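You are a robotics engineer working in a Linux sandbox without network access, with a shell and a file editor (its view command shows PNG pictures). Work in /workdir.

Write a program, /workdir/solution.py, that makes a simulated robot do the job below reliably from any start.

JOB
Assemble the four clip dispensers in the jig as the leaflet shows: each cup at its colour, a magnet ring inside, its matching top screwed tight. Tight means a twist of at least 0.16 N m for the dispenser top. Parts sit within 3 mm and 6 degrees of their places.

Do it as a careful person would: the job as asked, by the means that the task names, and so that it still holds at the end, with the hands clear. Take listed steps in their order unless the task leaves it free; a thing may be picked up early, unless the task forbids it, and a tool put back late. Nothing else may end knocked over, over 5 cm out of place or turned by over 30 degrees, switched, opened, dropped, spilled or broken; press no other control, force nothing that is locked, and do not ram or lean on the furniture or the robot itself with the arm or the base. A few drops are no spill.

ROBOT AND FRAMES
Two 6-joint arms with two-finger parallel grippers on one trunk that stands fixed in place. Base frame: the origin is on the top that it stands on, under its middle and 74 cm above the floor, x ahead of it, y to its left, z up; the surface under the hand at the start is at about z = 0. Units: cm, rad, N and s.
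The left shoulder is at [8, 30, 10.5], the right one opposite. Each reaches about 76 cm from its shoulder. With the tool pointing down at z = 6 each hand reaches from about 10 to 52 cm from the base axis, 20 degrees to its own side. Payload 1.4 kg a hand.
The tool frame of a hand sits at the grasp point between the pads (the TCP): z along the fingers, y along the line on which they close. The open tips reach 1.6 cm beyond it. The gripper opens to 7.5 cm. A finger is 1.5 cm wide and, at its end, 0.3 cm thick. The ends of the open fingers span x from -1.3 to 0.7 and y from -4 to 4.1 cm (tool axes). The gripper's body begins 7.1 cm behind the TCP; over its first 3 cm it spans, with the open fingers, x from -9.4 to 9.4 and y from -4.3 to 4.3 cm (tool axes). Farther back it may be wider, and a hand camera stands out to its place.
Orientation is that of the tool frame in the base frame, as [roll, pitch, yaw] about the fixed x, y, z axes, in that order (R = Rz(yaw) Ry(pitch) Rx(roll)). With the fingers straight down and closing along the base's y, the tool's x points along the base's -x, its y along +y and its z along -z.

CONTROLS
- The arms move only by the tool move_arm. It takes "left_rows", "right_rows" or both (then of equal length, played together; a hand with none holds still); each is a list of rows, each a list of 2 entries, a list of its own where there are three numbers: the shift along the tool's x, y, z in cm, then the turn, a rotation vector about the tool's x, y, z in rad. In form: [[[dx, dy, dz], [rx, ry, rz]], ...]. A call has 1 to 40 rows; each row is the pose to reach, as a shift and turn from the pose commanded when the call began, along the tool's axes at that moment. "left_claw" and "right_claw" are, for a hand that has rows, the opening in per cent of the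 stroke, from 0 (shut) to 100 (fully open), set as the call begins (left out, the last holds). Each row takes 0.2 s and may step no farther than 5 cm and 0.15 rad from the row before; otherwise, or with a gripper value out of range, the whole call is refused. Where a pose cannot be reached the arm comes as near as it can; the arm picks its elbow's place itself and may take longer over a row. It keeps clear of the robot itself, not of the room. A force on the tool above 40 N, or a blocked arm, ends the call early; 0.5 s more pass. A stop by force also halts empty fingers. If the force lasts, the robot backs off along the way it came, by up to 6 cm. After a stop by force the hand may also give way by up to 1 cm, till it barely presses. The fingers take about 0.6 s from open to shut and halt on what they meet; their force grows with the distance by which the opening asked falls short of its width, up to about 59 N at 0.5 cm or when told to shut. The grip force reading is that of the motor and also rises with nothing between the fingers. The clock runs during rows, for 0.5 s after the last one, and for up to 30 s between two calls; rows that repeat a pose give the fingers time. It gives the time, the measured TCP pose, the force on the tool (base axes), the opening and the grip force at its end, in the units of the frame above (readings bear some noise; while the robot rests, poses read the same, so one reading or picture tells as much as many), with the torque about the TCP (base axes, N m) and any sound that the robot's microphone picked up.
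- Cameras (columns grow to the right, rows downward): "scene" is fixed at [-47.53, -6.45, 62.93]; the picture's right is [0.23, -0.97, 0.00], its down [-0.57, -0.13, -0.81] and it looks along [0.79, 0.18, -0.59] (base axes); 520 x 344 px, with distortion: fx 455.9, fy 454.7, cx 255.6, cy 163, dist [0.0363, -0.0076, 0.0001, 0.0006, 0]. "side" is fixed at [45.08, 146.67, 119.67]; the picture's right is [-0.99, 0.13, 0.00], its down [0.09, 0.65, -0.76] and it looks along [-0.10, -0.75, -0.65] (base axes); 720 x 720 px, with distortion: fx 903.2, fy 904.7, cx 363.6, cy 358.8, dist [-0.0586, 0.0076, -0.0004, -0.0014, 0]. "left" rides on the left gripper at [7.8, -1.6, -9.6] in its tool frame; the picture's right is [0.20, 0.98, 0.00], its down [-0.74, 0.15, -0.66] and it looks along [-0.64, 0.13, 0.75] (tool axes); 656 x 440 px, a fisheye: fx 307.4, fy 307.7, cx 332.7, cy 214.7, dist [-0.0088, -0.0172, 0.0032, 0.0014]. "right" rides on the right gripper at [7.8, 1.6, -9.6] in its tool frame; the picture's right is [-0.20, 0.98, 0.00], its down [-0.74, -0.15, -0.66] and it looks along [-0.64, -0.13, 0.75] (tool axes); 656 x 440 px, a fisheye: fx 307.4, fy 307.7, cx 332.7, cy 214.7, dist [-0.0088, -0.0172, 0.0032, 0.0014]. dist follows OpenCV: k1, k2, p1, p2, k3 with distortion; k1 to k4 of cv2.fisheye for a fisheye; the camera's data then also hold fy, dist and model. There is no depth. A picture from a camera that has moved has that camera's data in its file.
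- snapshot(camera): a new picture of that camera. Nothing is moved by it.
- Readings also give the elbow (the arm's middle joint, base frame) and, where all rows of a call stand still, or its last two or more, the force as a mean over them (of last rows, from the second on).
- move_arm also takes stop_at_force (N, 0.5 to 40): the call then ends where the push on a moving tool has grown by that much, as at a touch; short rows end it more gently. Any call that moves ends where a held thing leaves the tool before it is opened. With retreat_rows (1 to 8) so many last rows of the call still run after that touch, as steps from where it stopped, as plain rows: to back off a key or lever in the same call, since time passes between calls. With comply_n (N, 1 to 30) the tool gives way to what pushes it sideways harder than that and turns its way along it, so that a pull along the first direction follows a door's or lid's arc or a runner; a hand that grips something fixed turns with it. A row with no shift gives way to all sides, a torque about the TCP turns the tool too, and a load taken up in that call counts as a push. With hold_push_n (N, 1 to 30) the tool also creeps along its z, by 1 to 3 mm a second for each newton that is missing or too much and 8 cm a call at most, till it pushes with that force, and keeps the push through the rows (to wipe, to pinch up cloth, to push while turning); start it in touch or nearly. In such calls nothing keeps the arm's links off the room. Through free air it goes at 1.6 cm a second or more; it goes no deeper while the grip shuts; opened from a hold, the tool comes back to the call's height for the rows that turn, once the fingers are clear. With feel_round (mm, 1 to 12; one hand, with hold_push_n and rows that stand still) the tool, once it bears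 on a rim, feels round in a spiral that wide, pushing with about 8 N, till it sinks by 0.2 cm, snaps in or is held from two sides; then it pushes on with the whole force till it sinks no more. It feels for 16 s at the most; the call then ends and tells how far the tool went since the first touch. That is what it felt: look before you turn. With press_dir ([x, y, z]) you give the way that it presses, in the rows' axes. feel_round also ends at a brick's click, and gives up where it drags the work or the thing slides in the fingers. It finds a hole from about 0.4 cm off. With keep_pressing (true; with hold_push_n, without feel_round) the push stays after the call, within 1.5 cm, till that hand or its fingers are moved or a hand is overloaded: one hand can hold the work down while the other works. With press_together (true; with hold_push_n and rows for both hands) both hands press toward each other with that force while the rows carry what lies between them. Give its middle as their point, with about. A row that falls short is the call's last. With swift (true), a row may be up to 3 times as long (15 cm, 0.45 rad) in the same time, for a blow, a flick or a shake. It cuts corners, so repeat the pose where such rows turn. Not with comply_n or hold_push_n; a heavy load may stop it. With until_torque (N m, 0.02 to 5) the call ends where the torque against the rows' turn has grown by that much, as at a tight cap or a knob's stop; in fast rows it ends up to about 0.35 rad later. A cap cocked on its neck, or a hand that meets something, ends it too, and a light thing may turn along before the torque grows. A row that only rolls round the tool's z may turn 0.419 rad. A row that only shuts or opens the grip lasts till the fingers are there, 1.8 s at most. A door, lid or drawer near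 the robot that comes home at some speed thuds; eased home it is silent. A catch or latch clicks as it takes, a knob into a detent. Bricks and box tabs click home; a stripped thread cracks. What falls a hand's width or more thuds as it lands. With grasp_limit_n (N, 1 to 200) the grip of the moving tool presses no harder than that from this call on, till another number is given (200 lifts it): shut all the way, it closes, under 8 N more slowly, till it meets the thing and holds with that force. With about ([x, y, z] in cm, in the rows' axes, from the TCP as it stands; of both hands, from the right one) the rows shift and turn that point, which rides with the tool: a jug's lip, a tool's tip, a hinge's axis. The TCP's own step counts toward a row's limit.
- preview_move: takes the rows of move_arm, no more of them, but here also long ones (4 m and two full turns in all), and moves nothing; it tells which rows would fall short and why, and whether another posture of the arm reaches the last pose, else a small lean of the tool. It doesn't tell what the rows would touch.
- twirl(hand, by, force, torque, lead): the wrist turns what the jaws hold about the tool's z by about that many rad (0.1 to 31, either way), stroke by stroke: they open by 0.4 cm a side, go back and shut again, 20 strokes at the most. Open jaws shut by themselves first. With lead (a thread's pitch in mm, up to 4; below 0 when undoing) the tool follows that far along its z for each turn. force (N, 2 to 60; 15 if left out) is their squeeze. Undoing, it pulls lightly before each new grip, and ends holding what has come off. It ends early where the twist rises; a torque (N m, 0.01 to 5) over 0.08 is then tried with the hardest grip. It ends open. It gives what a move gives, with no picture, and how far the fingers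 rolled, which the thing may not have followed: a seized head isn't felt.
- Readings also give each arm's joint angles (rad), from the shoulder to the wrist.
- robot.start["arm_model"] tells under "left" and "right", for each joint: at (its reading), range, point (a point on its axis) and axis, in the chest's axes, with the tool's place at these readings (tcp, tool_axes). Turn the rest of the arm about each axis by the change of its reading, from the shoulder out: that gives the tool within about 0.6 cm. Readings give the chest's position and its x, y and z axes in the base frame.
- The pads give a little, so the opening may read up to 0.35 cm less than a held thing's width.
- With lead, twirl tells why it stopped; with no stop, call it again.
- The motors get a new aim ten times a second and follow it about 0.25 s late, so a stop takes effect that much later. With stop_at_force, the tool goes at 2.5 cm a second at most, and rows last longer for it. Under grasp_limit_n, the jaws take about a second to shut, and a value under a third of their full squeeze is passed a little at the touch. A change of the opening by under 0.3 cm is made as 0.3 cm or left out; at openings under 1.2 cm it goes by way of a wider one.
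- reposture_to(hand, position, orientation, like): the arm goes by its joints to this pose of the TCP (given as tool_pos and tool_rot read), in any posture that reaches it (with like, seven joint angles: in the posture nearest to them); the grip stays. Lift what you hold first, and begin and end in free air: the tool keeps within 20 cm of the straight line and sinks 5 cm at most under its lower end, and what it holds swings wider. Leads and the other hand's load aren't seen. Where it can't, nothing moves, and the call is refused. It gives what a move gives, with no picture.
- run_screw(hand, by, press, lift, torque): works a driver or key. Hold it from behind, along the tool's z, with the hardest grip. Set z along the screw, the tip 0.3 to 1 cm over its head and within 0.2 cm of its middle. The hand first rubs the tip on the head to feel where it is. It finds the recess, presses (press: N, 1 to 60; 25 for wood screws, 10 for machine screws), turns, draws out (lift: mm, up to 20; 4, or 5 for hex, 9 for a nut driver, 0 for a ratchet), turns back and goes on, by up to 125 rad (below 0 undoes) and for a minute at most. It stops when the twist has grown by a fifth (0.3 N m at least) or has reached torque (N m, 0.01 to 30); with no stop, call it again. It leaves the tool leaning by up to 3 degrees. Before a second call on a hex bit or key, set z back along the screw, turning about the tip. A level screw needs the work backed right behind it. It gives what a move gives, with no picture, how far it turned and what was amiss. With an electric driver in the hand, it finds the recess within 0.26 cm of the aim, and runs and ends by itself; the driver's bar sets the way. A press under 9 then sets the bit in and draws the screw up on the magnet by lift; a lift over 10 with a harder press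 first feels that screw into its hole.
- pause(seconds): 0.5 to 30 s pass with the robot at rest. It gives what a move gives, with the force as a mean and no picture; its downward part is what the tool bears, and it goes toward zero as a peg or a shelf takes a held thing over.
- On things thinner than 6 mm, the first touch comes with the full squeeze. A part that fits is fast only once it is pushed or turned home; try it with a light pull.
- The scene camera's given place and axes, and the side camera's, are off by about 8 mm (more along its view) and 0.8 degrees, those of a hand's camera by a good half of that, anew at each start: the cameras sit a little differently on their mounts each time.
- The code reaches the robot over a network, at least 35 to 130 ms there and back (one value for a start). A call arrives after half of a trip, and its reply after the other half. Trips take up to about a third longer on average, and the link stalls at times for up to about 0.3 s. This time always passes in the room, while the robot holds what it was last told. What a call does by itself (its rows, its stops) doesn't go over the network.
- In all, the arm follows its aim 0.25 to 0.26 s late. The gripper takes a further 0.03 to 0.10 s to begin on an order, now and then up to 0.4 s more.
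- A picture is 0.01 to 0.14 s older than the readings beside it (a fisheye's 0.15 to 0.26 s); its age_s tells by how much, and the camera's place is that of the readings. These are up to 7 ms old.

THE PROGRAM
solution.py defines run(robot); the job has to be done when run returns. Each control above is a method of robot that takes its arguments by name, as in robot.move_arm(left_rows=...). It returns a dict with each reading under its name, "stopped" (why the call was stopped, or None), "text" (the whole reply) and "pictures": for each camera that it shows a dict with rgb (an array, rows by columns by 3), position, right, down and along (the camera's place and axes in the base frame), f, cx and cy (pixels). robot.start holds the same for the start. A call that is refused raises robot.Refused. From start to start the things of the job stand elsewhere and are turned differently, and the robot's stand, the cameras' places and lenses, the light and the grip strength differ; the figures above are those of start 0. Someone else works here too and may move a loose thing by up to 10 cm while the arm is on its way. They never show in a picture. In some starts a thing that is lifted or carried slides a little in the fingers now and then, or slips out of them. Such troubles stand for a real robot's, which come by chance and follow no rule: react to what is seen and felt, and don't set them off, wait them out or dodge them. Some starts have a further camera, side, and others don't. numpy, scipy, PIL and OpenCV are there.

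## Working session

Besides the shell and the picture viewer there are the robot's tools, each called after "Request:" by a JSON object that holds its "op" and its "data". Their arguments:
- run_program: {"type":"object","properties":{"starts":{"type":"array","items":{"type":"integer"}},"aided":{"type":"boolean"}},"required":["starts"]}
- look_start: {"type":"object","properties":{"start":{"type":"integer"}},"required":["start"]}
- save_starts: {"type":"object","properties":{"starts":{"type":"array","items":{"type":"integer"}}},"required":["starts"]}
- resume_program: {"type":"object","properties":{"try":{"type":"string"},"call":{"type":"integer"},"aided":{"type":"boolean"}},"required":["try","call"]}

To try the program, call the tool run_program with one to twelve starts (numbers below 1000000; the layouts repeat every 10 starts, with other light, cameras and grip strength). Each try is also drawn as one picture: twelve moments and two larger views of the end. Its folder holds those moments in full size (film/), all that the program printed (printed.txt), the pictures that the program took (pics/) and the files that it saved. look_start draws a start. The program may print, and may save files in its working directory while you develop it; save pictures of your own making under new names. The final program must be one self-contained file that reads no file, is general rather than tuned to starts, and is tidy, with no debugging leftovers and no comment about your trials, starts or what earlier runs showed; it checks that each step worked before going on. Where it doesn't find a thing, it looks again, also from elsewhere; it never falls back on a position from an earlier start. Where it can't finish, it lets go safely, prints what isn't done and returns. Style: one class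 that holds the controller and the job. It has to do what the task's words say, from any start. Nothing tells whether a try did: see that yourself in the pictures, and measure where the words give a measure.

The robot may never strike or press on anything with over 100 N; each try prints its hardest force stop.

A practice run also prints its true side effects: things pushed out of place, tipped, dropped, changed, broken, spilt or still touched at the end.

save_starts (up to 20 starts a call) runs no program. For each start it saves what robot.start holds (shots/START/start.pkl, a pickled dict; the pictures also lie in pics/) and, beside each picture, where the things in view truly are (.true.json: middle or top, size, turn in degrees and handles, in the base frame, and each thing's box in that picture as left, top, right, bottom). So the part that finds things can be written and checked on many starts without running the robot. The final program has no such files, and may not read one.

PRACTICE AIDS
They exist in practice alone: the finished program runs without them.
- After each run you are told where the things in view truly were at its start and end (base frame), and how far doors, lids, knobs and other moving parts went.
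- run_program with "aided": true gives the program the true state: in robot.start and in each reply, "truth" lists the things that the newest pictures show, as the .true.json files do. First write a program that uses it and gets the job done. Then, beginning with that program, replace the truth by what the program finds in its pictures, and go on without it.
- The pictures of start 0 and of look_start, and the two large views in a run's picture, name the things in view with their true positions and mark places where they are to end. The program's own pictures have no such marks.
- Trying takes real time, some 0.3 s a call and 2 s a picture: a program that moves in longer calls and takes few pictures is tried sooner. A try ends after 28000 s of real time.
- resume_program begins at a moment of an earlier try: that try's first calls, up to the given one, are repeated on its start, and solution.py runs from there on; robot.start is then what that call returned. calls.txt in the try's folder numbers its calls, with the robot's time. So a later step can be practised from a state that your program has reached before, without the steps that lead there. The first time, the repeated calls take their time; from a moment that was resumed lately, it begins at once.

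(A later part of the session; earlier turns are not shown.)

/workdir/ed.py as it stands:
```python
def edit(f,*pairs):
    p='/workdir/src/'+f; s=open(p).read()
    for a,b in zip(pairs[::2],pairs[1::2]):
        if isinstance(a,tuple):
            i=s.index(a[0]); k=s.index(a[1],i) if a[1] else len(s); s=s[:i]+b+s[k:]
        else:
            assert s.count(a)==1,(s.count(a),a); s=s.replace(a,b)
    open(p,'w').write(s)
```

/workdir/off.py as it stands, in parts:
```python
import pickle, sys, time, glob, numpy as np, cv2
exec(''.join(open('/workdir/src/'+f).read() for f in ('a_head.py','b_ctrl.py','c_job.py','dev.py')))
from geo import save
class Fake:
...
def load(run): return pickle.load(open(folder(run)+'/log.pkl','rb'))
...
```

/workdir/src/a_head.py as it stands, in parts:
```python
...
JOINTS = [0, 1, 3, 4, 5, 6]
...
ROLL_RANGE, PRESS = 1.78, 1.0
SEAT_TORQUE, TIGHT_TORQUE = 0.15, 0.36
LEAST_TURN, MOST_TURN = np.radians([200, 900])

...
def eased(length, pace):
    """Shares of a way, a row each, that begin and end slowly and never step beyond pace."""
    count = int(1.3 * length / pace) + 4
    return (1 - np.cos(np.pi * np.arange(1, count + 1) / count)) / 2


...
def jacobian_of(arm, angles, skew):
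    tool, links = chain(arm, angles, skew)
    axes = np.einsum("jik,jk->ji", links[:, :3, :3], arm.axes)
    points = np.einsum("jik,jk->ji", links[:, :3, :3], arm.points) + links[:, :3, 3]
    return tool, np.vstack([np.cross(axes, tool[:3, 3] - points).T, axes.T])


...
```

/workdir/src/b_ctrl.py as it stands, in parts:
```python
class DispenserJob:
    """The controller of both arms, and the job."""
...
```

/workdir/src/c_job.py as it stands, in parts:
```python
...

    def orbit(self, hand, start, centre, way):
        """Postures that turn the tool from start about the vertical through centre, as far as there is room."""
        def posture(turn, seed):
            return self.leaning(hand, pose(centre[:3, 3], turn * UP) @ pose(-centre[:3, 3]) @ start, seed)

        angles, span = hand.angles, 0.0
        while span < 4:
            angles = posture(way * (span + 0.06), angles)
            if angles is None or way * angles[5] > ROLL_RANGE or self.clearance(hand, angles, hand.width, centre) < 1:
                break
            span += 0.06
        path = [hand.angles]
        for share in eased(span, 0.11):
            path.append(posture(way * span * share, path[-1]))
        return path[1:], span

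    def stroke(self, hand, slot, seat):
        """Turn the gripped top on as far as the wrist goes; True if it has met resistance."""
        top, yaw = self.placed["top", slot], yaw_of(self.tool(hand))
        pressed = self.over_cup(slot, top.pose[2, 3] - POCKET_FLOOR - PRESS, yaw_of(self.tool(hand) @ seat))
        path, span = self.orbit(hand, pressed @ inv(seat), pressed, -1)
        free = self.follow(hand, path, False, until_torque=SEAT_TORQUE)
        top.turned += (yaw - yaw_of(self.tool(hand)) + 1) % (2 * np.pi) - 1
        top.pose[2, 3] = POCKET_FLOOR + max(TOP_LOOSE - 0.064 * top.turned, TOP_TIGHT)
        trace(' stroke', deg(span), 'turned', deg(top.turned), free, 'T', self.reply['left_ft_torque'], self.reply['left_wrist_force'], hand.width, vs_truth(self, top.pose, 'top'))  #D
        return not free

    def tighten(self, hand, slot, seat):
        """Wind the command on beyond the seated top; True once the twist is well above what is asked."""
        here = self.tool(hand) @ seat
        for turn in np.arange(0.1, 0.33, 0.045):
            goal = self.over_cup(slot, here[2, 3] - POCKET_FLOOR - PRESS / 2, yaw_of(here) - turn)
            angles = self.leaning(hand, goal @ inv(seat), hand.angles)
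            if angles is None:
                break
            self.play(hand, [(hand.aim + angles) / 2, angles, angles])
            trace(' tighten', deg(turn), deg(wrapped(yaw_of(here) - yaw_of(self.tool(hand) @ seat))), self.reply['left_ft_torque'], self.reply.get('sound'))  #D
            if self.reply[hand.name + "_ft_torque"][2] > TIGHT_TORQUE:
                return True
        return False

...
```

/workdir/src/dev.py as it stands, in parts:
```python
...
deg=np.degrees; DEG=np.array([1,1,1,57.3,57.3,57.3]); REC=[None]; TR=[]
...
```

Request:
{"op": "run_program", "data": {"starts": [0,2,4,6], "aided": true}}

```text
start 0: the program ran to its end; ended at 182 s after 87 calls; force stops 0; side effects: none; picture: runs/018_start0/film.png
truly, at the start (base frame, cm): dispenser cup middle [54.8, 43.9, 2.9], turned -146.0 degrees; magnet ring middle [33.9, 27.8, 0.5], turned -45.0 degrees; dispenser cup middle [57.8, 16.5, 2.9], turned -124.0 degrees; magnet ring middle [36.9, 21.8, 0.5], turned -67.0 degrees; dispenser cup middle [54.1, 28.0, 2.9], turned -101.0 degrees; magnet ring middle [32.5, 17.2, 0.5], turned -36.0 degrees; dispenser cup middle [51.4, 37.3, 2.9], turned -143.0 degrees; magnet ring middle [26.3, 11.0, 0.5], turned -23.0 degrees; dispenser top middle [9.4, -17.6, 1.0], turned -80.0 degrees; dispenser top middle [15.2, 11.4, 1.0], turned -75.0 degrees; dispenser top middle [13.4, -2.5, 1.0], turned -46.0 degrees; dispenser top middle [19.4, -7.2, 1.0], turned -23.0 degrees; leaflet middle [56.6, -8.8, 13.3], turned -136.0 degrees; postal box lid flap middle [55.8, 58.6, 0.2], turned to 0.0 degrees (shut 90.0, open 0.0); postal box left lid wing middle [69.4, 56.9, 0.2], turned to 0.0 degrees (shut 90.0, open 0.0); postal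 box lid middle [61.9, 64.7, 0.2], turned to 0.0 degrees (shut 90.0, open 0.0)
truly, at the end (base frame, cm): dispenser cup middle [54.8, 43.9, 2.9], turned -146.0 degrees; magnet ring middle [33.6, 6.7, 6.8], turned -93.0 degrees; dispenser cup middle [57.8, 16.5, 2.9], turned -124.0 degrees; magnet ring middle [36.9, 21.8, 0.5], turned -67.0 degrees; dispenser cup middle [33.6, 6.7, 3.8], turned -136.0 degrees; magnet ring middle [32.5, 17.2, 0.5], turned -36.0 degrees; dispenser cup middle [51.4, 37.3, 2.9], turned -143.0 degrees; magnet ring middle [26.3, 11.0, 0.5], turned -23.0 degrees; dispenser top middle [9.4, -17.6, 1.0], turned -80.0 degrees; dispenser top middle [15.2, 11.4, 1.0], turned -75.0 degrees; dispenser top middle [33.6, 6.7, 6.7], turned -80.0 degrees; dispenser top middle [19.4, -7.2, 1.0], turned -23.0 degrees; leaflet middle [56.6, -8.8, 13.3], turned -136.0 degrees
truly, parts that move: postal box lid flap turns from 90 (shut) to 0 (open) degrees: 0 at the start, 0 to 0 on the way, 0 at the end; postal box left lid wing turns from 90 (shut) to 0 (open) degrees: 0 at the start, 0 to 0 on the way, 0 at the end; postal box lid turns from 90 (shut) to 0 (open) degrees: 0 at the start, 0 to 0 on the way, 0 at the end
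left to do: []

start 2: the program ran to its end; ended at 201 s after 100 calls; force stops 0; side effects: none; picture: runs/018_start2/film.png
truly, at the start (base frame, cm): dispenser cup middle [54.5, 43.5, 2.9], turned -119.0 degrees; magnet ring middle [41.6, 29.3, 0.5], turned -16.0 degrees; dispenser cup middle [54.3, 27.9, 2.9], turned -153.0 degrees; magnet ring middle [33.7, 20.4, 0.5], turned -46.0 degrees; dispenser cup middle [64.4, 27.0, 2.9], turned -149.0 degrees; magnet ring middle [26.2, 16.5, 0.5], turned -32.0 degrees; dispenser cup middle [34.4, 32.7, 2.9], turned -138.0 degrees; magnet ring middle [18.9, 6.9, 0.5], turned -69.0 degrees; dispenser top middle [24.9, -21.7, 1.0], turned -33.0 degrees; dispenser top middle [9.9, 8.8, 1.0], turned -72.0 degrees; dispenser top middle [18.3, -14.1, 1.0], turned -64.0 degrees; dispenser top middle [14.6, -2.7, 1.0], turned -42.0 degrees; leaflet middle [52.7, -0.2, 13.3], turned -128.0 degrees; postal box lid flap middle [55.8, 58.6, 0.2], turned to 0.0 degrees (shut 90.0, open 0.0); postal box lid middle [61.9, 64.7, 0.2], turned to 0.0 degrees (shut 90.0, open 0.0)
truly, at the end (base frame, cm): dispenser cup middle [54.5, 43.5, 2.9], turned -119.0 degrees; magnet ring middle [41.6, 29.3, 0.5], turned -16.0 degrees; dispenser cup middle [40.0, 13.1, 3.8], turned 134.0 degrees; magnet ring middle [33.7, 20.4, 0.5], turned -46.0 degrees; dispenser cup middle [64.4, 27.0, 2.9], turned -149.0 degrees; magnet ring middle [21.1, 24.2, 0.5], turned -33.0 degrees; dispenser cup middle [34.4, 32.7, 2.9], turned -138.0 degrees; magnet ring middle [39.9, 13.1, 6.8], turned -59.0 degrees; dispenser top middle [24.9, -21.7, 1.0], turned -33.0 degrees; dispenser top middle [40.0, 13.1, 6.7], turned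 -109.0 degrees; dispenser top middle [18.3, -14.1, 1.0], turned -64.0 degrees; dispenser top middle [14.6, -2.7, 1.0], turned -42.0 degrees; leaflet middle [52.7, -0.2, 13.3], turned -128.0 degrees
truly, parts that move: postal box lid flap turns from 90 (shut) to 0 (open) degrees: 0 at the start, 0 to 0 on the way, 0 at the end; postal box lid turns from 90 (shut) to 0 (open) degrees: 0 at the start, 0 to 0 on the way, 0 at the end; postal box left lid wing turns from 90 (shut) to 0 (open) degrees: 0 at the start, 0 to 0 on the way, 0 at the end; postal box right lid wing turns from 90 (shut) to 0 (open) degrees: 0 at the start, 0 to 0 on the way, 0 at the end
Trying again: the ring is not between the fingers
left to do: []

start 4: the program ran to its end; ended at 198 s after 93 calls; force stops 0; side effects: none; picture: runs/018_start4/film.png
truly, at the start (base frame, cm): dispenser cup middle [46.1, 43.6, 2.9], turned -113.0 degrees; magnet ring middle [42.2, 30.4, 0.5], turned -35.0 degrees; dispenser cup middle [58.7, 19.9, 2.9], turned -152.0 degrees; magnet ring middle [35.9, 26.2, 0.5], turned -16.0 degrees; dispenser cup middle [53.9, 27.7, 2.9], turned -130.0 degrees; magnet ring middle [30.2, 18.5, 0.5], turned -31.0 degrees; dispenser cup middle [48.9, 33.8, 2.9], turned -117.0 degrees; magnet ring middle [23.7, 10.2, 0.5], turned -13.0 degrees; dispenser top middle [16.8, -21.4, 1.0], turned -32.0 degrees; dispenser top middle [10.5, 1.9, 1.0], turned -56.0 degrees; dispenser top middle [33.0, -10.8, 1.0], turned -53.0 degrees; dispenser top middle [17.1, -2.5, 1.0], turned -77.0 degrees; leaflet middle [63.8, 1.6, 13.3], turned -137.0 degrees; postal box lid flap middle [55.8, 58.6, 0.2], turned to 0.0 degrees (shut 90.0, open 0.0);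 postal box left lid wing middle [69.4, 56.9, 0.2], turned to 0.0 degrees (shut 90.0, open 0.0); postal box lid middle [61.9, 64.7, 0.2], turned to 0.0 degrees (shut 90.0, open 0.0)
truly, at the end (base frame, cm): dispenser cup middle [46.1, 43.6, 2.9], turned -113.0 degrees; magnet ring middle [42.2, 30.4, 0.5], turned -35.0 degrees; dispenser cup middle [58.7, 19.9, 2.9], turned -152.0 degrees; magnet ring middle [35.9, 26.2, 0.5], turned -16.0 degrees; dispenser cup middle [53.9, 27.7, 2.9], turned -130.0 degrees; magnet ring middle [27.3, 0.3, 6.8], turned -54.0 degrees; dispenser cup middle [27.2, 0.3, 3.8], turned -136.0 degrees; magnet ring middle [23.7, 10.2, 0.5], turned -13.0 degrees; dispenser top middle [16.8, -21.4, 1.0], turned -32.0 degrees; dispenser top middle [10.5, 1.9, 1.0], turned -56.0 degrees; dispenser top middle [33.0, -10.8, 1.0], turned -53.0 degrees; dispenser top middle [27.2, 0.3, 6.7], turned -75.0 degrees; leaflet middle [63.8, 1.6, 13.3], turned -137.0 degrees
truly, parts that move: postal box lid flap turns from 90 (shut) to 0 (open) degrees: 0 at the start, 0 to 0 on the way, 0 at the end; postal box left lid wing turns from 90 (shut) to 0 (open) degrees: 0 at the start, 0 to 0 on the way, 0 at the end; postal box lid turns from 90 (shut) to 0 (open) degrees: 0 at the start, 0 to 0 on the way, 0 at the end
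left to do: []

start 6: the program ran to its end; ended at 200 s after 102 calls; force stops 0; side effects: none; picture: runs/018_start6/film.png
truly, at the start (base frame, cm): dispenser cup middle [57.5, 40.1, 2.9], turned -176.0 degrees; magnet ring middle [38.2, 25.1, 0.5], turned -13.0 degrees; dispenser cup middle [54.8, 28.1, 2.9], turned -170.0 degrees; magnet ring middle [31.1, 16.9, 0.5], turned -45.0 degrees; dispenser cup middle [65.3, 32.5, 2.9], turned -132.0 degrees; magnet ring middle [29.0, 22.8, 0.5], turned -59.0 degrees; dispenser cup middle [39.3, 35.0, 2.9], turned -117.0 degrees; magnet ring middle [20.3, 8.3, 0.5], turned -11.0 degrees; dispenser top middle [20.4, -25.8, 1.0], turned -77.0 degrees; dispenser top middle [15.6, 2.4, 1.0], turned -13.0 degrees; dispenser top middle [29.2, -9.0, 1.0], turned -60.0 degrees; dispenser top middle [6.5, 9.5, 1.0], turned -34.0 degrees; leaflet middle [60.9, 2.2, 13.3], turned -149.0 degrees; postal box lid flap middle [55.8, 58.6, 0.2], turned to 0.0 degrees (shut 90.0, open 0.0); postal box left lid wing middle [69.4, 56.9, 0.2], turned to 0.0 degrees (shut 90.0, open 0.0); postal box lid middle [61.9, 64.7, 0.2], turned to 0.0 degrees (shut 90.0, open 0.0)
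truly, at the end (base frame, cm): dispenser cup middle [57.5, 40.1, 2.9], turned -176.0 degrees; magnet ring middle [38.2, 25.1, 0.5], turned -13.0 degrees; dispenser cup middle [54.8, 28.1, 2.9], turned -170.0 degrees; magnet ring middle [31.1, 16.9, 0.5], turned -45.0 degrees; dispenser cup middle [65.3, 32.5, 2.9], turned -132.0 degrees; magnet ring middle [29.0, 22.8, 0.5], turned -59.0 degrees; dispenser cup middle [27.2, 0.3, 3.8], turned 134.0 degrees; magnet ring middle [27.2, 0.4, 6.8], turned -3.0 degrees; dispenser top middle [20.4, -25.8, 1.0], turned -77.0 degrees; dispenser top middle [15.6, 2.4, 1.0], turned -13.0 degrees; dispenser top middle [29.2, -9.0, 1.0], turned -60.0 degrees; dispenser top middle [27.2, 0.3, 6.7], turned -106.0 degrees; leaflet middle [60.9, 2.2, 13.3], turned -149.0 degrees
truly, parts that move: postal box lid flap turns from 90 (shut) to 0 (open) degrees: 0 at the start, 0 to 0 on the way, 0 at the end; postal box left lid wing turns from 90 (shut) to 0 (open) degrees: 0 at the start, 0 to 0 on the way, 0 at the end; postal box lid turns from 90 (shut) to 0 (open) degrees: 0 at the start, 0 to 0 on the way, 0 at the end; postal box right lid wing turns from 90 (shut) to 0 (open) degrees: 0 at the start, 0 to 0 on the way, 0 at the end
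Trying again: the cup is no longer where it was
left to do: []
```

```bash
cd /workdir; for s in 0 2 4 6; do echo == $s; grep -v "  look\|  load\|held\|MARK\|line_up\|travel\|new " runs/018_start$s/trace.txt | cut -c1-260; done
```

```text
== 0
5 mount [ 7.29 -1.58 -9.1 ]
9 jig [37.05 10.04] 45.47 [267, 235, 266, 82] board [49.92 -1.07] -137.05 36.63
9 t 16.30
9    TRUTH 
9 PICK left cup green [54.25 28.27] yaw -10.04 tilt 6.88 room 2.62
15  at grasp [-0.02 -0.08 -0.13  0.05  0.18 -0.42]
16  closed 4.35 27.00
18 t 33.80
18    TRUTH c[54.4,28.1,4.5]/0
18  suits 0.05 0.11 0.64
18 OVER cup green 0.00
29  placed True 52/0.87 [-0.03  0.06  0.   -0.   -0.   -0.  ]
29 t 51.60
29    TRUTH c[33.6,6.7,3.8]/0
29 PICK left ring black [34.02 27.99] yaw -4.11 tilt 6.88 room 1.31
35  at grasp [ 0.   -0.11 -0.03  0.04 -0.32 -0.11]
36  closed 3.02 35.40
38 t 68.90
38    TRUTH c[33.6,6.7,3.8]/0
38  suits -0.03 -0.00 0.14
38 OVER ring black 0.00
47  ring 27 0.90 [-0.01 -0.01 -0.01 -0.56  0.03  0.  ]
47 t 85.20
47    TRUTH r[33.5,6.8,6.8]/0 c[33.5,6.7,3.8]/0
47 PICK left top green [13.79 -2.51] yaw -76.53 tilt 6.88 room 1.41
53  at grasp [-0.02 -0.04 -0.11 -0.32 -0.04  0.01]
54  closed 4.61 34.20
56 t 100.00
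56    TRUTH r[33.5,6.8,6.8]/0 c[33.5,6.7,3.8]/0
56  suits -0.03 0.13 0.39
56 OVER top green 35.00
63  stroke 134.07 turned 133.83 True T [-0.01, 0.18, 0.09] [1.4, -1.5, 4.7] 4.61 true-est [-0.02 -0.01  0.15] tilt 0
68  regrip 53/0.85 [-0.03 -0.08  5.21] [ 0.1  -0.09  0.17 -0.05  0.22 -0.02] true-est [ 0.11  0.06 -0.01] tilt 0
69  closed 4.58 33.60
71  stroke 206.26 turned 340.19 True T [-0.05, 0.02, 0.05] [1.0, -1.4, 2.1] 4.58 true-est [0.11 0.06 0.28] tilt 0
76  regrip 51/0.82 [-0.01 -0.08  5.01] [-0.06 -0.17  0.    0.04  0.28 -0.04] true-est [ 0.09  0.07 -0.11] tilt 0
77  closed 4.54 34.50
78 STOP stopped in row 29 (left hand): the torque grew by the amount asked; the commanded pose is now the measured one | t: 171.2 left_tool_pos: [33.63, 7.03, 7.93] left_tool_rot: [3.138, 0.115, 2.047] left_wrist_force: [-0.2, 0.3, 0.1] left_ft_torque: [0.03, 
79  stroke 206.26 turned 464.79 False T [0.02, -0.01, 0.01] [-0.3, 0.0, 0.2] 4.49 true-est [0.09 0.07 0.1 ] tilt 0
80  tighten 5.73 3.12 [-0.02, -0.02, 0.28] None
81  tighten 8.31 3.53 [0.04, -0.04, 0.56] None
85  top True 464.79 True 58/0.94 [-0.01  0.09  4.92] true-est [ 0.09 -0.1  -0.12] tilt 0
87 END []
87 real 322.00 cpu 11.16 sim 182.00
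== 2
5 mount [  8.64  -1.63 -10.13]
9 jig [36.62 10.1 ] 44.55 [270, 259, 276, 4] board [45.14  6.24] -127.89 47.83
9 t 16.00
9    TRUTH 
9 PICK left cup blue [55.56 28.39] yaw 25.92 tilt 6.88 room 2.85
15  at grasp [ 0.01 -0.04 -0.08  0.27  0.03  0.25]
16  closed 4.35 25.70
18 t 33.10
18    TRUTH c[54.4,28.0,4.7]/1
18  suits 0.02 0.09 0.41
18 OVER cup blue 0.00
33  placed True 51/0.85 [-0.07  0.05 -0.    0.   -0.   -0.  ]
33 t 54.40
33    TRUTH c[39.9,13.1,3.8]/0
33 PICK left ring black [26.13 16.75] yaw -33.39 tilt 6.88 room 1.32
37 TROUBLE the ring is not between the fingers
37 t 63.40
37    TRUTH c[39.9,13.1,3.8]/0
41 PICK left ring black [18.78  7.29] yaw -60.66 tilt 6.88 room 1.31
47  at grasp [ 0.05  0.07 -0.12  0.01  0.25  0.25]
48  closed 3.06 32.50
50 t 83.60
50    TRUTH c[39.9,13.1,3.8]/0
50  suits 0.00 0.16 0.29
50 OVER ring black 0.00
59  ring 23 0.77 [ 0.01  0.03 -0.    0.07 -0.02 -0.  ]
59 t 99.80
59    TRUTH c[39.9,13.1,3.8]/0 r[39.9,13.1,6.8]/0
59 PICK left top blue [9.74 9.18] yaw -79.84 tilt 6.88 room 1.23
65  at grasp [-0.07 -0.05 -0.03 -0.08  0.31 -0.17]
66  closed 4.60 32.70
68 t 114.90
68    TRUTH c[39.9,13.1,3.8]/0 r[39.9,13.1,6.8]/0
68  suits -0.01 0.04 0.30
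68 OVER top blue 35.00
77  stroke 123.76 turned 123.28 True T [-0.05, 0.21, 0.04] [1.3, -1.0, 6.2] 4.58 true-est [0.04 0.01 0.14] tilt 0
82  regrip 57/0.92 [ 0.03 -0.11  5.21] [-0.21 -0.05  0.08  0.12 -0.43  0.17] true-est [ 0.01  0.11 -0.01] tilt 0
83  closed 4.53 35.30
85  stroke 206.26 turned 329.54 True T [-0.04, 0.14, 0.04] [2.0, -0.9, 3.6] 4.51 true-est [0.01 0.11 0.27] tilt 0
90  regrip 53/0.85 [-0.05 -0.02  4.97] [ 0.05 -0.16 -0.11 -0.03  0.44 -0.09] true-est [0.09 0.03 0.03] tilt 0
91  closed 4.51 32.50
92 STOP stopped in row 31 (left hand): the torque grew by the amount asked; the commanded pose is now the measured one | t: 190.8 left_tool_pos: [39.52, 13.51, 7.74] left_tool_rot: [-3.107, 0.133, 2.056] left_wrist_force: [1.2, 0.0, -0.4] left_ft_torque: [0.05
93  stroke 206.26 turned 467.76 False T [-0.02, 0.02, 0.05] [-0.5, -0.9, 0.8] 4.51 true-est [0.09 0.03 0.2 ] tilt 0
94  tighten 5.73 2.13 [0.04, 0.02, 0.43] None
98  top True 467.76 True 55/0.89 [-0.07  0.07  4.92] true-est [ 0.11 -0.07 -0.12] tilt 0
100 END []
100 real 367.80 cpu 13.17 sim 200.70
== 4
5 mount [ 7.69 -1.44 -9.77]
9 jig [37.04 10.36] 44.79 [269, 226, 265, 83] board [57.59  9.74] -139.34 45.98
9 t 16.50
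9    TRUTH 
9 PICK left cup yellow [49.19 34.22] yaw -27.42 tilt 6.88 room 2.88
15  at grasp [ 0.11 -0.15 -0.23  0.03 -0.13 -0.26]
16  closed 4.34 25.40
18 t 32.90
18    TRUTH c[49.1,33.9,4.4]/0
18  suits -0.11 0.23 0.84
18 OVER cup yellow 0.00
28  placed True 55/0.92 [-0.    0.04  0.   -0.   -0.   -0.  ]
28 t 54.70
28    TRUTH c[27.3,0.4,3.8]/0
28 PICK left ring black [30.5  18.98] yaw -24.22 tilt 6.88 room 1.31
34  at grasp [ 0.07  0.    0.03 -0.05 -0.59 -0.21]
35  closed 3.04 37.20
37 t 71.80
37    TRUTH c[27.3,0.4,3.8]/0
37  suits -0.07 -0.04 0.30
37 OVER ring black 0.00
48  ring 26 0.87 [ 0.02 -0.02  0.02 -0.45 -0.29  0.  ]
48 t 89.80
48    TRUTH r[27.2,0.4,6.8]/0 c[27.2,0.4,3.8]/0
48 PICK left top yellow [17.32 -1.99] yaw -115.52 tilt 6.88 room 1.33
56  at grasp [-0.06  0.13  0.06  0.5   0.29  0.24]
57  closed 4.55 35.80
59 t 110.00
59    TRUTH r[27.2,0.4,6.8]/0 c[27.2,0.4,3.8]/0
59  suits 0.10 -0.07 0.26
59 OVER top yellow 35.00
69  stroke 147.82 turned 147.31 True T [0.01, 0.15, 0.02] [0.3, -1.7, 5.3] 4.55 true-est [ 0.1  -0.    0.16] tilt 1
74  regrip 47/0.76 [ 0.04 -0.06  5.1 ] [-0.04 -0.13  0.09  0.24  0.32 -0.38] true-est [0.07 0.06 0.1 ] tilt 0
75  closed 4.55 36.70
77  stroke 209.70 turned 356.78 True T [-0.02, 0.14, 0.06] [2.0, -2.2, 3.9] 4.55 true-est [0.07 0.06 0.3 ] tilt 0
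82  regrip 51/0.82 [-0.   -0.11  4.9 ] [-0.17 -0.07  0.07 -0.07 -0.   -0.16] true-est [0.   0.01 0.  ] tilt 0
83  closed 4.51 36.70
84 STOP stopped in row 26 (left hand): the torque grew by the amount asked; the commanded pose is now the measured one | t: 186.5 left_tool_pos: [27.37, 1.16, 7.78] left_tool_rot: [-3.128, 0.098, 2.131] left_wrist_force: [0.7, 0.5, 1.4] left_ft_torque: [-0.03,
85  stroke 206.26 turned 462.34 False T [0.01, 0.09, 0.06] [-0.3, 0.3, 1.4] 4.48 true-est [0.   0.01 0.1 ] tilt 0
86  tighten 5.73 3.19 [0.0, 0.04, 0.26] None
87  tighten 8.31 3.59 [0.03, 0.01, 0.64] None
91  top True 462.34 True 61/0.98 [-0.03  0.01  4.92] true-est [ 0.04 -0.12 -0.12] tilt 0
93 END []
93 real 343.93 cpu 11.75 sim 197.90
== 6
5 mount [ 8.05 -1.47 -9.83]
9 jig [37.14 10.4 ] 44.96 [271, 227, 265, 83] board [56.72 11.2 ] -149.71 48.92
9 t 16.40
9    TRUTH 
9 PICK left cup yellow [39.47 35.37] yaw -24.91 tilt 6.88 room 3.06
11 TROUBLE the cup is no longer where it was
11 t 23.00
11    TRUTH 
15 PICK left cup yellow [33.55 41.78] yaw 62.62 tilt 6.88 room 3.06
21  at grasp [-0.05  0.15 -0.04  0.02 -0.75 -0.61]
22  closed 4.34 27.50
24 t 44.40
24    TRUTH c[33.2,41.2,4.3]/0
24  suits -0.12 0.08 0.53
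24 OVER cup yellow 0.00
36  placed True 44/0.73 [-0.06  0.02  0.    0.   -0.    0.  ]
36 t 66.00
36    TRUTH c[27.2,0.3,3.8]/0
36 PICK left ring black [20.66  8.79] yaw -55.38 tilt 6.88 room 1.32
42  at grasp [ 0.04 -0.07 -0.05 -0.46 -0.13 -0.01]
43  closed 3.01 34.70
45 t 79.90
45    TRUTH c[27.2,0.3,3.8]/0
45  suits -0.10 0.04 0.37
45 OVER ring black 0.00
56  ring 25 0.83 [ 0.07  0.05  0.03 -1.16 -0.78  0.  ]
56 t 97.00
56    TRUTH c[27.2,0.4,3.8]/0 r[27.2,0.4,6.8]/0
58 t 101.10
58    TRUTH c[27.2,0.4,3.8]/0 r[27.2,0.4,6.8]/0
58 PICK left top yellow [ 6.85 10.02] yaw -42.59 tilt 6.88 room 1.41
64  at grasp [-0.03 -0.19  0.01 -0.42 -0.02 -0.22]
65  closed 4.55 35.20
67 t 116.00
67    TRUTH c[27.2,0.4,3.8]/0 r[27.2,0.4,6.8]/0
67  suits -0.11 -0.02 0.50
67 OVER top yellow 35.00
78  stroke 144.39 turned 144.38 True T [-0.01, 0.14, 0.04] [1.3, -0.8, 2.9] 4.55 true-est [-0.1   0.01  0.16] tilt 0
83  regrip 46/0.74 [-0.08 -0.04  5.12] [-0.12 -0.11  0.01  0.38  0.5  -0.22] true-est [-0.01  0.05  0.08] tilt 0
84  closed 4.51 35.50
86  stroke 206.26 turned 350.50 True T [0.0, 0.12, 0.07] [1.8, -0.4, 3.5] 4.48 true-est [-0.01  0.05  0.29] tilt 0
91  regrip 47/0.76 [-0.11 -0.07  4.91] [-0.13 -0.06 -0.03  0.08  0.13  0.07] true-est [ 0.01 -0.02 -0.01] tilt 0
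92  closed 4.51 35.20
93 STOP stopped in row 29 (left hand): the torque grew by the amount asked; the commanded pose is now the measured one | t: 188.8 left_tool_pos: [27.72, 1.16, 7.89] left_tool_rot: [-3.121, 0.098, 1.895] left_wrist_force: [1.0, 0.3, 0.5] left_ft_torque: [0.04, 
94  stroke 206.26 turned 471.30 False T [-0.02, -0.01, 0.0] [-1.0, -0.4, 0.8] 4.58 true-est [ 0.01 -0.02  0.1 ] tilt 0
95  tighten 5.73 3.29 [0.05, 0.05, 0.25] None
96  tighten 8.31 3.81 [0.0, 0.03, 0.65] None
100  top True 471.30 True 61/0.98 [-0.15  0.07  4.93] true-est [ 0.05 -0.15 -0.13] tilt 0
102 END []
102 real 346.36 cpu 13.68 sim 200.00
```

```bash
cd /workdir && cat > t34.py <<'E'
from off import *
for s,ns in ((0,range(77,83)),(2,range(91,96)),(4,range(83,89)),(6,range(92,98))):
    log=load(f'018_start{s}'); j=DispenserJob(Fake(log[0][2])); h=j.left
    for n in ns:
        nm,kw,r=log[n]; q=np.array(r['left_joint angles'])[JOINTS]; T,J=jacobian_of(h,q,np.eye(4)); J=J.copy(); J[:3]/=100
        w=np.r_[r['left_wrist_force'],r['left_ft_torque']]
        print(s,n,nm,r['t'],'q',deg(q),'F',w[:3],'T',w[3:],'tau',J.T@w)
E
python3 t34.py; python3 - <<'E'
from off import *
print(load('018_start0')[78][2]['text'][:1500])
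E
```

```text
0 77 move_arm 164.8 q [36.78 20.   90.3  71.22 97.52 99.58] F [ 0.4 -0.3  1.1] T [ 0.02  0.   -0.02] tau [ 0.01 -0.38 -0.4  -0.11 -0.01  0.  ]
0 78 move_arm 171.2 q [ 41.31  22.92  86.52  64.29  87.72 -21.31] F [-0.2  0.3  0.1] T [ 0.03 -0.04 -0.03] tau [-0.01 -0.04  0.06  0.08  0.06 -0.03]
0 79 reposture_to 172.0 q [ 41.31  22.92  86.52  64.29  88.01 -20.51] F [-0.3  0.   0.2] T [ 0.02 -0.01  0.01] tau [ 0.06 -0.06  0.02  0.06 -0.01  0.02]
0 80 move_arm 173.2 q [ 41.42  22.98  86.52  64.4   87.49 -23.49] F [-1.2  0.4  0.9] T [-0.02 -0.02  0.28] tau [-0.11 -0.3   0.07  0.27 -0.04  0.32]
0 81 move_arm 174.4 q [ 41.42  22.98  86.52  64.52  87.38 -23.89] F [-2.  -0.8  2.4] T [ 0.04 -0.04  0.56] tau [ 0.12 -0.79 -0.31  0.27 -0.18  0.64]
0 82 move_arm 175.4 q [ 41.42  22.92  86.52  64.52  87.38 -23.78] F [ 0.2 -0.5  1.1] T [ 0.01 -0.07  0.12] tau [-0.03 -0.43 -0.44 -0.15  0.04  0.11]
2 91 move_arm 184.0 q [22.17 23.32 86.   71.68 95.91 99.12] F [-1.6  1.  -0.8] T [ 0.01 -0.05  0.04] tau [-0.11  0.29  0.66  0.41  0.1  -0.03]
2 92 move_arm 190.8 q [ 27.39  26.18  82.22  66.52  84.   -34.72] F [ 1.2  0.  -0.4] T [ 0.05  0.06 -0.02] tau [-0.18  0.19 -0.11 -0.19  0.1  -0.06]
2 93 reposture_to 191.6 q [ 27.27  26.18  82.22  66.41  84.11 -33.98] F [-0.5 -0.9  0.8] T [-0.02  0.02  0.05] tau [ 0.33 -0.27 -0.17  0.03 -0.19  0.09]
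2 94 move_arm 192.8 q [ 27.39  26.18  82.1   66.58  83.82 -35.98] F [-1.8 -0.7  1.3] T [0.04 0.02 0.43] tau [ 0.1  -0.39  0.06  0.37 -0.17  0.51]
2 95 move_arm 193.8 q [ 27.27  26.18  82.1   66.58  83.82 -35.7 ] F [0.4 0.7 0.8] T [ 0.07 -0.02  0.16] tau [-0.46 -0.27 -0.18  0.02  0.23  0.13]
4 83 move_arm 180.7 q [49.79 21.43 88.92 72.82 96.03 98.78] F [1.5 0.3 1. ] T [ 0.03 -0.01  0.02] tau [-0.52 -0.34 -0.43 -0.16  0.23  0.06]
4 84 move_arm 186.5 q [53.4  24.18 85.08 65.2  88.81 -4.41] F [0.7 0.5 1.4] T [-0.03 -0.01 -0.1 ] tau [-0.21 -0.5  -0.36 -0.01  0.12 -0.14]
4 85 reposture_to 187.4 q [53.51 24.18 85.08 65.09 89.21 -3.38] F [-0.3  0.3  1.4] T [0.01 0.09 0.06] tau [-0.04 -0.4  -0.15  0.19 -0.07  0.07]
4 86 move_arm 188.6 q [53.57 24.29 85.03 65.2  88.58 -6.47] F [-0.6 -0.3  0.4] T [0.   0.04 0.26] tau [-0.02 -0.11 -0.04  0.06 -0.12  0.29]
4 87 move_arm 189.8 q [53.57 24.29 85.08 65.2  88.52 -6.88] F [-1.3  0.1  0.7] T [0.03 0.01 0.64] tau [-0.29 -0.18  0.1   0.25 -0.09  0.68]
4 88 move_arm 190.8 q [53.51 24.29 85.03 65.2  88.52 -6.7 ] F [ 0.5  0.5 -0.3] T [0.03 0.01 0.14] tau [-0.39  0.13  0.13  0.05  0.14  0.11]
6 92 move_arm 182.4 q [ 49.79  21.77  88.12  73.91  96.49 100.1 ] F [ 0.  -1.   0.5] T [ 0.   -0.03  0.01] tau [ 0.2  -0.21 -0.35 -0.2  -0.1   0.04]
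6 93 move_arm 188.8 q [ 53.8   24.81  84.    66.18  87.09 -17.59] F [1.  0.3 0.5] T [ 0.04 -0.06 -0.07] tau [-0.28 -0.18 -0.21 -0.08  0.23 -0.12]
6 94 reposture_to 189.6 q [ 53.92  24.81  84.    66.12  87.38 -16.9 ] F [-1.  -0.4  0.8] T [-0.02 -0.01  0.  ] tau [ 0.38 -0.29 -0.14  0.06 -0.17  0.05]
6 95 move_arm 190.8 q [ 53.97  24.81  84.    66.29  86.8  -20.11] F [-2.6  0.1  2.1] T [0.05 0.05 0.25] tau [ 0.48 -0.61  0.01  0.51 -0.32  0.36]
6 96 move_arm 192.0 q [ 54.09  24.81  84.    66.29  86.69 -20.51] F [-2.1  0.   2. ] T [0.   0.03 0.65] tau [-0.04 -0.63 -0.12  0.36 -0.24  0.74]
6 97 move_arm 192.9 q [ 53.97  24.81  84.    66.29  86.69 -20.23] F [ 0.4  0.3 -0.1] T [ 0.05 -0.03  0.19] tau [-0.37  0.06  0.05  0.02  0.15  0.17]
t: 171.2
left_tool_pos: [33.63, 7.03, 7.93]
left_tool_rot: [3.138, 0.115, 2.047]
left_wrist_force: [-0.2, 0.3, 0.1]
left_ft_torque: [0.03, -0.04, -0.03]
left_gripper_width: 4.49
left_gripper_force: 31.5
left_joint angles: [0.721, 0.4, 0.0, 1.51, 1.122, 1.531, -0.372]
left_elbow: [15.21, 21.9, 34.81]
right_tool_pos: [30.57, -29.45, 12.74]
right_tool_rot: [3.127, -0.002, 3.134]
right_wrist_force: [-0.1, -1.2, 0.7]
right_ft_torque: [0.0, 0.02, -0.01]
right_gripper_width: 7.5
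right_gripper_force: 0.1
right_joint angles: [0.009, 0.068, 0.0, 1.745, 1.328, 1.557, 0.017]
right_elbow: [9.79, -30.01, 36.8]
left joints allow a turn about the tool's z of: [1.745, -2.443]
chest position: [-0.0, 0.0, 10.51]
chest axes: [[1.0, 0.0, 0.0], [0.0, 1.0, 0.0], [0.0, 0.0, 1.0]]
stopped in row 29 (left hand): the torque grew by the amount asked; the commanded pose is now the measured one
```

```bash
cd /workdir
python3 - <<'E'
from ed import edit
edit('a_head.py','SEAT_TORQUE, TIGHT_TORQUE = 0.15, 0.36','SEAT_TORQUE, TIGHT_TORQUE = 0.15, 0.42','LEAST_TURN, MOST_TURN = np.radians([200, 900])','LEAST_TURN, BRISK_TURN, MOST_TURN = np.radians([340, 425, 800])')
edit('c_job.py','''    def orbit(self, hand, start, centre, way):
        """Postures that turn the tool from start about the vertical through centre, as far as there is room."""
''','''    def orbit(self, hand, start, centre, way, brisk=np.inf):
        """Postures that turn the tool from start about the vertical through centre, and their whole turn.

        They go as far as there is room, and slowly beyond the turn brisk.
        """
''','''        path = [hand.angles]
        for share in eased(span, 0.11):
            path.append(posture(way * span * share, path[-1]))
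''','''        path, brisk = [hand.angles], np.clip(brisk, 0, span)
        for turn in np.r_[brisk * eased(brisk, 0.11), np.arange(brisk, span, 0.035)]:
            path.append(posture(way * turn, path[-1]))
''','''pressed, -1)''','''pressed, -1, BRISK_TURN - top.turned)''','np.arange(0.1, 0.33, 0.045)','np.arange(0.07, 0.25, 0.02)')
E
./mk full
```

```text
(no output)
```

Request:
{"op": "run_program", "data": {"starts": [0,1,2,3,4,5,6,7,8,9], "aided": true}}

```text
start 0: the program ran to its end; ended at 1527 s after 939 calls; force stops 0; side effects: none; picture: runs/019_start0/film.png
truly, at the start (base frame, cm): dispenser cup middle [54.8, 43.9, 2.9], turned -146.0 degrees; magnet ring middle [33.9, 27.8, 0.5], turned -45.0 degrees; dispenser cup middle [57.8, 16.5, 2.9], turned -124.0 degrees; magnet ring middle [36.9, 21.8, 0.5], turned -67.0 degrees; dispenser cup middle [54.1, 28.0, 2.9], turned -101.0 degrees; magnet ring middle [32.5, 17.2, 0.5], turned -36.0 degrees; dispenser cup middle [51.4, 37.3, 2.9], turned -143.0 degrees; magnet ring middle [26.3, 11.0, 0.5], turned -23.0 degrees; dispenser top middle [9.4, -17.6, 1.0], turned -80.0 degrees; dispenser top middle [15.2, 11.4, 1.0], turned -75.0 degrees; dispenser top middle [13.4, -2.5, 1.0], turned -46.0 degrees; dispenser top middle [19.4, -7.2, 1.0], turned -23.0 degrees; leaflet middle [56.6, -8.8, 13.3], turned -136.0 degrees; postal box lid flap middle [55.8, 58.6, 0.2], turned to 0.0 degrees (shut 90.0, open 0.0); postal box left lid wing middle [69.4, 56.9, 0.2], turned to 0.0 degrees (shut 90.0, open 0.0); postal box lid middle [61.9, 64.7, 0.2], turned to 0.0 degrees (shut 90.0, open 0.0)
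truly, at the end (base frame, cm): dispenser cup middle [46.3, 19.5, 3.8], turned 135.0 degrees; magnet ring middle [33.6, 6.7, 6.8], turned -92.0 degrees; dispenser cup middle [39.9, 13.1, 3.8], turned -135.0 degrees; magnet ring middle [27.2, 0.4, 6.8], turned -99.0 degrees; dispenser cup middle [33.6, 6.7, 3.8], turned -136.0 degrees; magnet ring middle [39.8, 13.1, 6.8], turned -56.0 degrees; dispenser cup middle [27.2, 0.3, 3.8], turned 134.0 degrees; magnet ring middle [46.3, 19.5, 6.8], turned -24.0 degrees; dispenser top middle [9.4, -17.6, 1.0], turned -80.0 degrees; dispenser top middle [15.2, 11.4, 1.0], turned -75.0 degrees; dispenser top middle [33.6, 6.7, 6.7], turned -79.0 degrees; dispenser top middle [27.2, 0.3, 6.7], turned -66.0 degrees; leaflet middle [56.6, -8.8, 13.3], turned -136.0 degrees
truly, parts that move: postal box lid flap turns from 90 (shut) to 0 (open) degrees: 0 at the start, 0 to 0 on the way, 0 at the end; postal box left lid wing turns from 90 (shut) to 0 (open) degrees: 0 at the start, 0 to 0 on the way, 0 at the end; postal box lid turns from 90 (shut) to 0 (open) degrees: 0 at the start, 0 to 0 on the way, 0 at the end; postal box right lid wing turns from 90 (shut) to 0 (open) degrees: 0 at the start, 0 to 0 on the way, 0 at the end
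as stopped: out of reach
Trying again: the left arm was stopped: out of reach
Trying again: the left arm was stopped: out of reach
Trying again: the left arm was stopped: out of reach
Trying again: the left arm was stopped: out of reach
Trying again: the left arm was stopped: out of reach
Trying again: the left arm was stopped: out of reach
Trying again: the left arm was stopped: out of reach
Trying again: the left arm was stopped: out of reach
Trying again: the left arm was stopped: out of reach
Trying again: the left arm was stopped: out of reach
Trying again: the left arm was stopped: out of reach
Trying again: the left arm was stopped: out of reach
Trying again: the left arm was stopped: out of reach
Trying again: the left arm was stopped: out of reach
Trying again: the left arm was stopped: out of reach
Trying again: the left arm was stopped: out of reach
Trying again: the left arm was stopped: out of reach
Trying again: the left arm was stopped: out of reach
Trying again: the left arm was stopped: out of reach
Trying again: the left arm was stopped: out of reach
Trying again: the left arm was stopped: out of reach
Trying again: the left arm was stopped: out of reach
Trying again: the left arm was stopped: out of reach
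Trying again: the left arm was stopped: out of reach
Trying again: the left arm was stopped: out of reach
Trying again: the left arm was stopped: out of reach
Trying again: the left arm was stopped: out of reach
Trying again: the left arm was stopped: out of reach
Trying again: the left arm was stopped: out of reach
Trying again: the left arm was stopped: out of reach
Trying again: the left arm was stopped: out of reach
Trying again: the left arm was stopped: out of reach
Trying again: the left arm was stopped: out of reach
Trying again: the left arm was stopped: out of reach
Trying again: the left arm was stopped: out of reach
Trying again: the left arm was stopped: out of reach
Trying again: the left arm was stopped: out of reach
Trying again: the left arm was stopped: out of reach
Trying again: the left arm was stopped: out of reach
Trying again: the left arm was stopped: out of reach
Trying again: the left arm was stopped: out of reach
Trying again: the left arm was stopped: out of reach
Trying again: the left arm was stopped: out of reach
Trying again: the left arm was stopped: out of reach
Trying again: the left arm was stopped: out of reach
Trying again: the left arm was stopped: out of reach
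left to do: [('top', 0), ('top', 1)]

start 1: the program ran to its end; ended at 839 s after 405 calls; force stops 0; side effects: none; picture: runs/019_start1/film.png
truly, at the start (base frame, cm): dispenser cup middle [45.2, 40.4, 2.9], turned -113.0 degrees; magnet ring middle [25.8, 29.9, 0.5], turned -57.0 degrees; dispenser cup middle [54.6, 15.8, 2.9], turned -147.0 degrees; magnet ring middle [31.5, 21.4, 0.5], turned -76.0 degrees; dispenser cup middle [64.3, 37.3, 2.9], turned -154.0 degrees; magnet ring middle [28.5, 16.1, 0.5], turned -60.0 degrees; dispenser cup middle [51.7, 28.4, 2.9], turned -124.0 degrees; magnet ring middle [19.4, 3.0, 0.5], turned -23.0 degrees; dispenser top middle [25.3, -17.3, 1.0], turned -12.0 degrees; dispenser top middle [12.4, 0.4, 1.0], turned -32.0 degrees; dispenser top middle [18.8, -5.9, 1.0], turned -69.0 degrees; dispenser top middle [8.1, -9.8, 1.0], turned -39.0 degrees; postal box lid flap middle [55.8, 58.6, 0.2], turned to 0.0 degrees (shut 90.0, open 0.0); leaflet middle [58.0, -4.2, 13.3], turned -139.0 degrees; postal box left lid wing middle [69.4, 56.9, 0.2], turned to 0.0 degrees (shut 90.0, open 0.0); postal box lid middle [61.9, 64.7, 0.2], turned to 0.0 degrees (shut 90.0, open 0.0)
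truly, at the end (base frame, cm): dispenser cup middle [46.3, 19.4, 3.8], turned -136.0 degrees; magnet ring middle [33.6, 6.8, 6.8], turned -104.0 degrees; dispenser cup middle [39.9, 13.1, 3.8], turned -135.0 degrees; magnet ring middle [39.9, 13.0, 6.8], turned -105.0 degrees; dispenser cup middle [33.6, 6.7, 3.8], turned 134.0 degrees; magnet ring middle [46.3, 19.4, 6.8], turned -76.0 degrees; dispenser cup middle [27.2, 0.4, 3.8], turned -136.0 degrees; magnet ring middle [27.2, 0.4, 6.8], turned -24.0 degrees; dispenser top middle [46.3, 19.4, 6.7], turned -145.0 degrees; dispenser top middle [39.9, 13.1, 6.7], turned -65.0 degrees; dispenser top middle [33.6, 6.7, 6.7], turned -96.0 degrees; dispenser top middle [27.2, 0.4, 6.7], turned -48.0 degrees; leaflet middle [58.0, -4.2, 13.3], turned -139.0 degrees
truly, parts that move: postal box lid flap turns from 90 (shut) to 0 (open) degrees: 0 at the start, 0 to 0 on the way, 0 at the end; postal box left lid wing turns from 90 (shut) to 0 (open) degrees: 0 at the start, 0 to 0 on the way, 0 at the end; postal box lid turns from 90 (shut) to 0 (open) degrees: 0 at the start, 0 to 0 on the way, 0 at the end; postal box right lid wing turns from 90 (shut) to 0 (open) degrees: 0 at the start, 0 to 0 on the way, 0 at the end; postal box left back ear turns from 90 (shut) to 0 (open) degrees: 0 at the start, 0 to 0 on the way, 0 at the end
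left to do: []

start 2: the program ran to its end; ended at 1482 s after 857 calls; force stops 0; side effects: none; picture: runs/019_start2/film.png
truly, at the start (base frame, cm): dispenser cup middle [54.5, 43.5, 2.9], turned -119.0 degrees; magnet ring middle [41.6, 29.3, 0.5], turned -16.0 degrees; dispenser cup middle [54.3, 27.9, 2.9], turned -153.0 degrees; magnet ring middle [33.7, 20.4, 0.5], turned -46.0 degrees; dispenser cup middle [64.4, 27.0, 2.9], turned -149.0 degrees; magnet ring middle [26.2, 16.5, 0.5], turned -32.0 degrees; dispenser cup middle [34.4, 32.7, 2.9], turned -138.0 degrees; magnet ring middle [18.9, 6.9, 0.5], turned -69.0 degrees; dispenser top middle [24.9, -21.7, 1.0], turned -33.0 degrees; dispenser top middle [9.9, 8.8, 1.0], turned -72.0 degrees; dispenser top middle [18.3, -14.1, 1.0], turned -64.0 degrees; dispenser top middle [14.6, -2.7, 1.0], turned -42.0 degrees; leaflet middle [52.7, -0.2, 13.3], turned -128.0 degrees; postal box lid flap middle [55.8, 58.6, 0.2], turned to 0.0 degrees (shut 90.0, open 0.0); postal box lid middle [61.9, 64.7, 0.2], turned to 0.0 degrees (shut 90.0, open 0.0)
truly, at the end (base frame, cm): dispenser cup middle [46.3, 19.4, 3.8], turned -134.0 degrees; magnet ring middle [39.9, 13.1, 6.8], turned -60.0 degrees; dispenser cup middle [40.0, 13.1, 3.8], turned 134.0 degrees; magnet ring middle [27.3, 0.3, 6.8], turned -77.0 degrees; dispenser cup middle [33.6, 6.7, 3.8], turned 134.0 degrees; magnet ring middle [33.6, 6.7, 6.8], turned -46.0 degrees; dispenser cup middle [27.2, 0.3, 3.8], turned 134.0 degrees; magnet ring middle [46.2, 19.5, 6.8], turned -59.0 degrees; dispenser top middle [24.9, -21.7, 1.0], turned -33.0 degrees; dispenser top middle [40.0, 13.1, 6.7], turned -103.0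 degrees; dispenser top middle [33.6, 6.7, 6.7], turned -57.0 degrees; dispenser top middle [27.2, 0.3, 6.7], turned -78.0 degrees; leaflet middle [52.7, -0.2, 13.3], turned -128.0 degrees
truly, parts that move: postal box lid flap turns from 90 (shut) to 0 (open) degrees: 0 at the start, 0 to 0 on the way, 0 at the end; postal box lid turns from 90 (shut) to 0 (open) degrees: 0 at the start, 0 to 0 on the way, 0 at the end; postal box left lid wing turns from 90 (shut) to 0 (open) degrees: 0 at the start, 0 to 0 on the way, 0 at the end; postal box right lid wing turns from 90 (shut) to 0 (open) degrees: 0 at the start, 0 to 0 on the way, 0 at the end; postal box back wall turns from 90 (shut) to 0 (open) degrees: -0 at the start, -0 to -0 on the way, -0 at the end; postal box left back ear turns from 90 (shut) to 0 (open) degrees: 0 at the start, 0 to 0 on the way, 0 at the end
 reached
Trying again: no cup can be reached
Trying again: no cup can be reached
Trying again: the cup is no longer where it was
Trying again: the cup is not between the fingers
Trying again: the cup is not between the fingers
Trying again: the cup is not between the fingers
Trying again: no cup can be reached
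Trying again: no cup can be reached
Trying again: no cup can be reached
Trying again: no cup can be reached
Trying again: the cup is not between the fingers
Trying again: the cup is not between the fingers
Trying again: the cup is not between the fingers
Trying again: no cup can be reached
Trying again: no cup can be reached
Trying again: no cup can be reached
Trying again: something is in the way of the cup
Trying again: the cup is not between the fingers
Trying again: the cup is not between the fingers
Trying again: the cup is not between the fingers
Trying again: no cup can be reached
Trying again: no cup can be reached
Trying again: no cup can be reached
Trying again: no cup can be reached
Trying again: something is in the way of the cup
Trying again: the cup is not between the fingers
Trying again: no cup can be reached
Trying again: no cup can be reached
Trying again: the left arm does not reach
Trying again: no cup can be reached
Trying again: the cup is no longer where it was
Trying again: no cup can be reached
Trying again: the left arm does not reach
Trying again: no cup can be reached
Trying again: no cup can be reached
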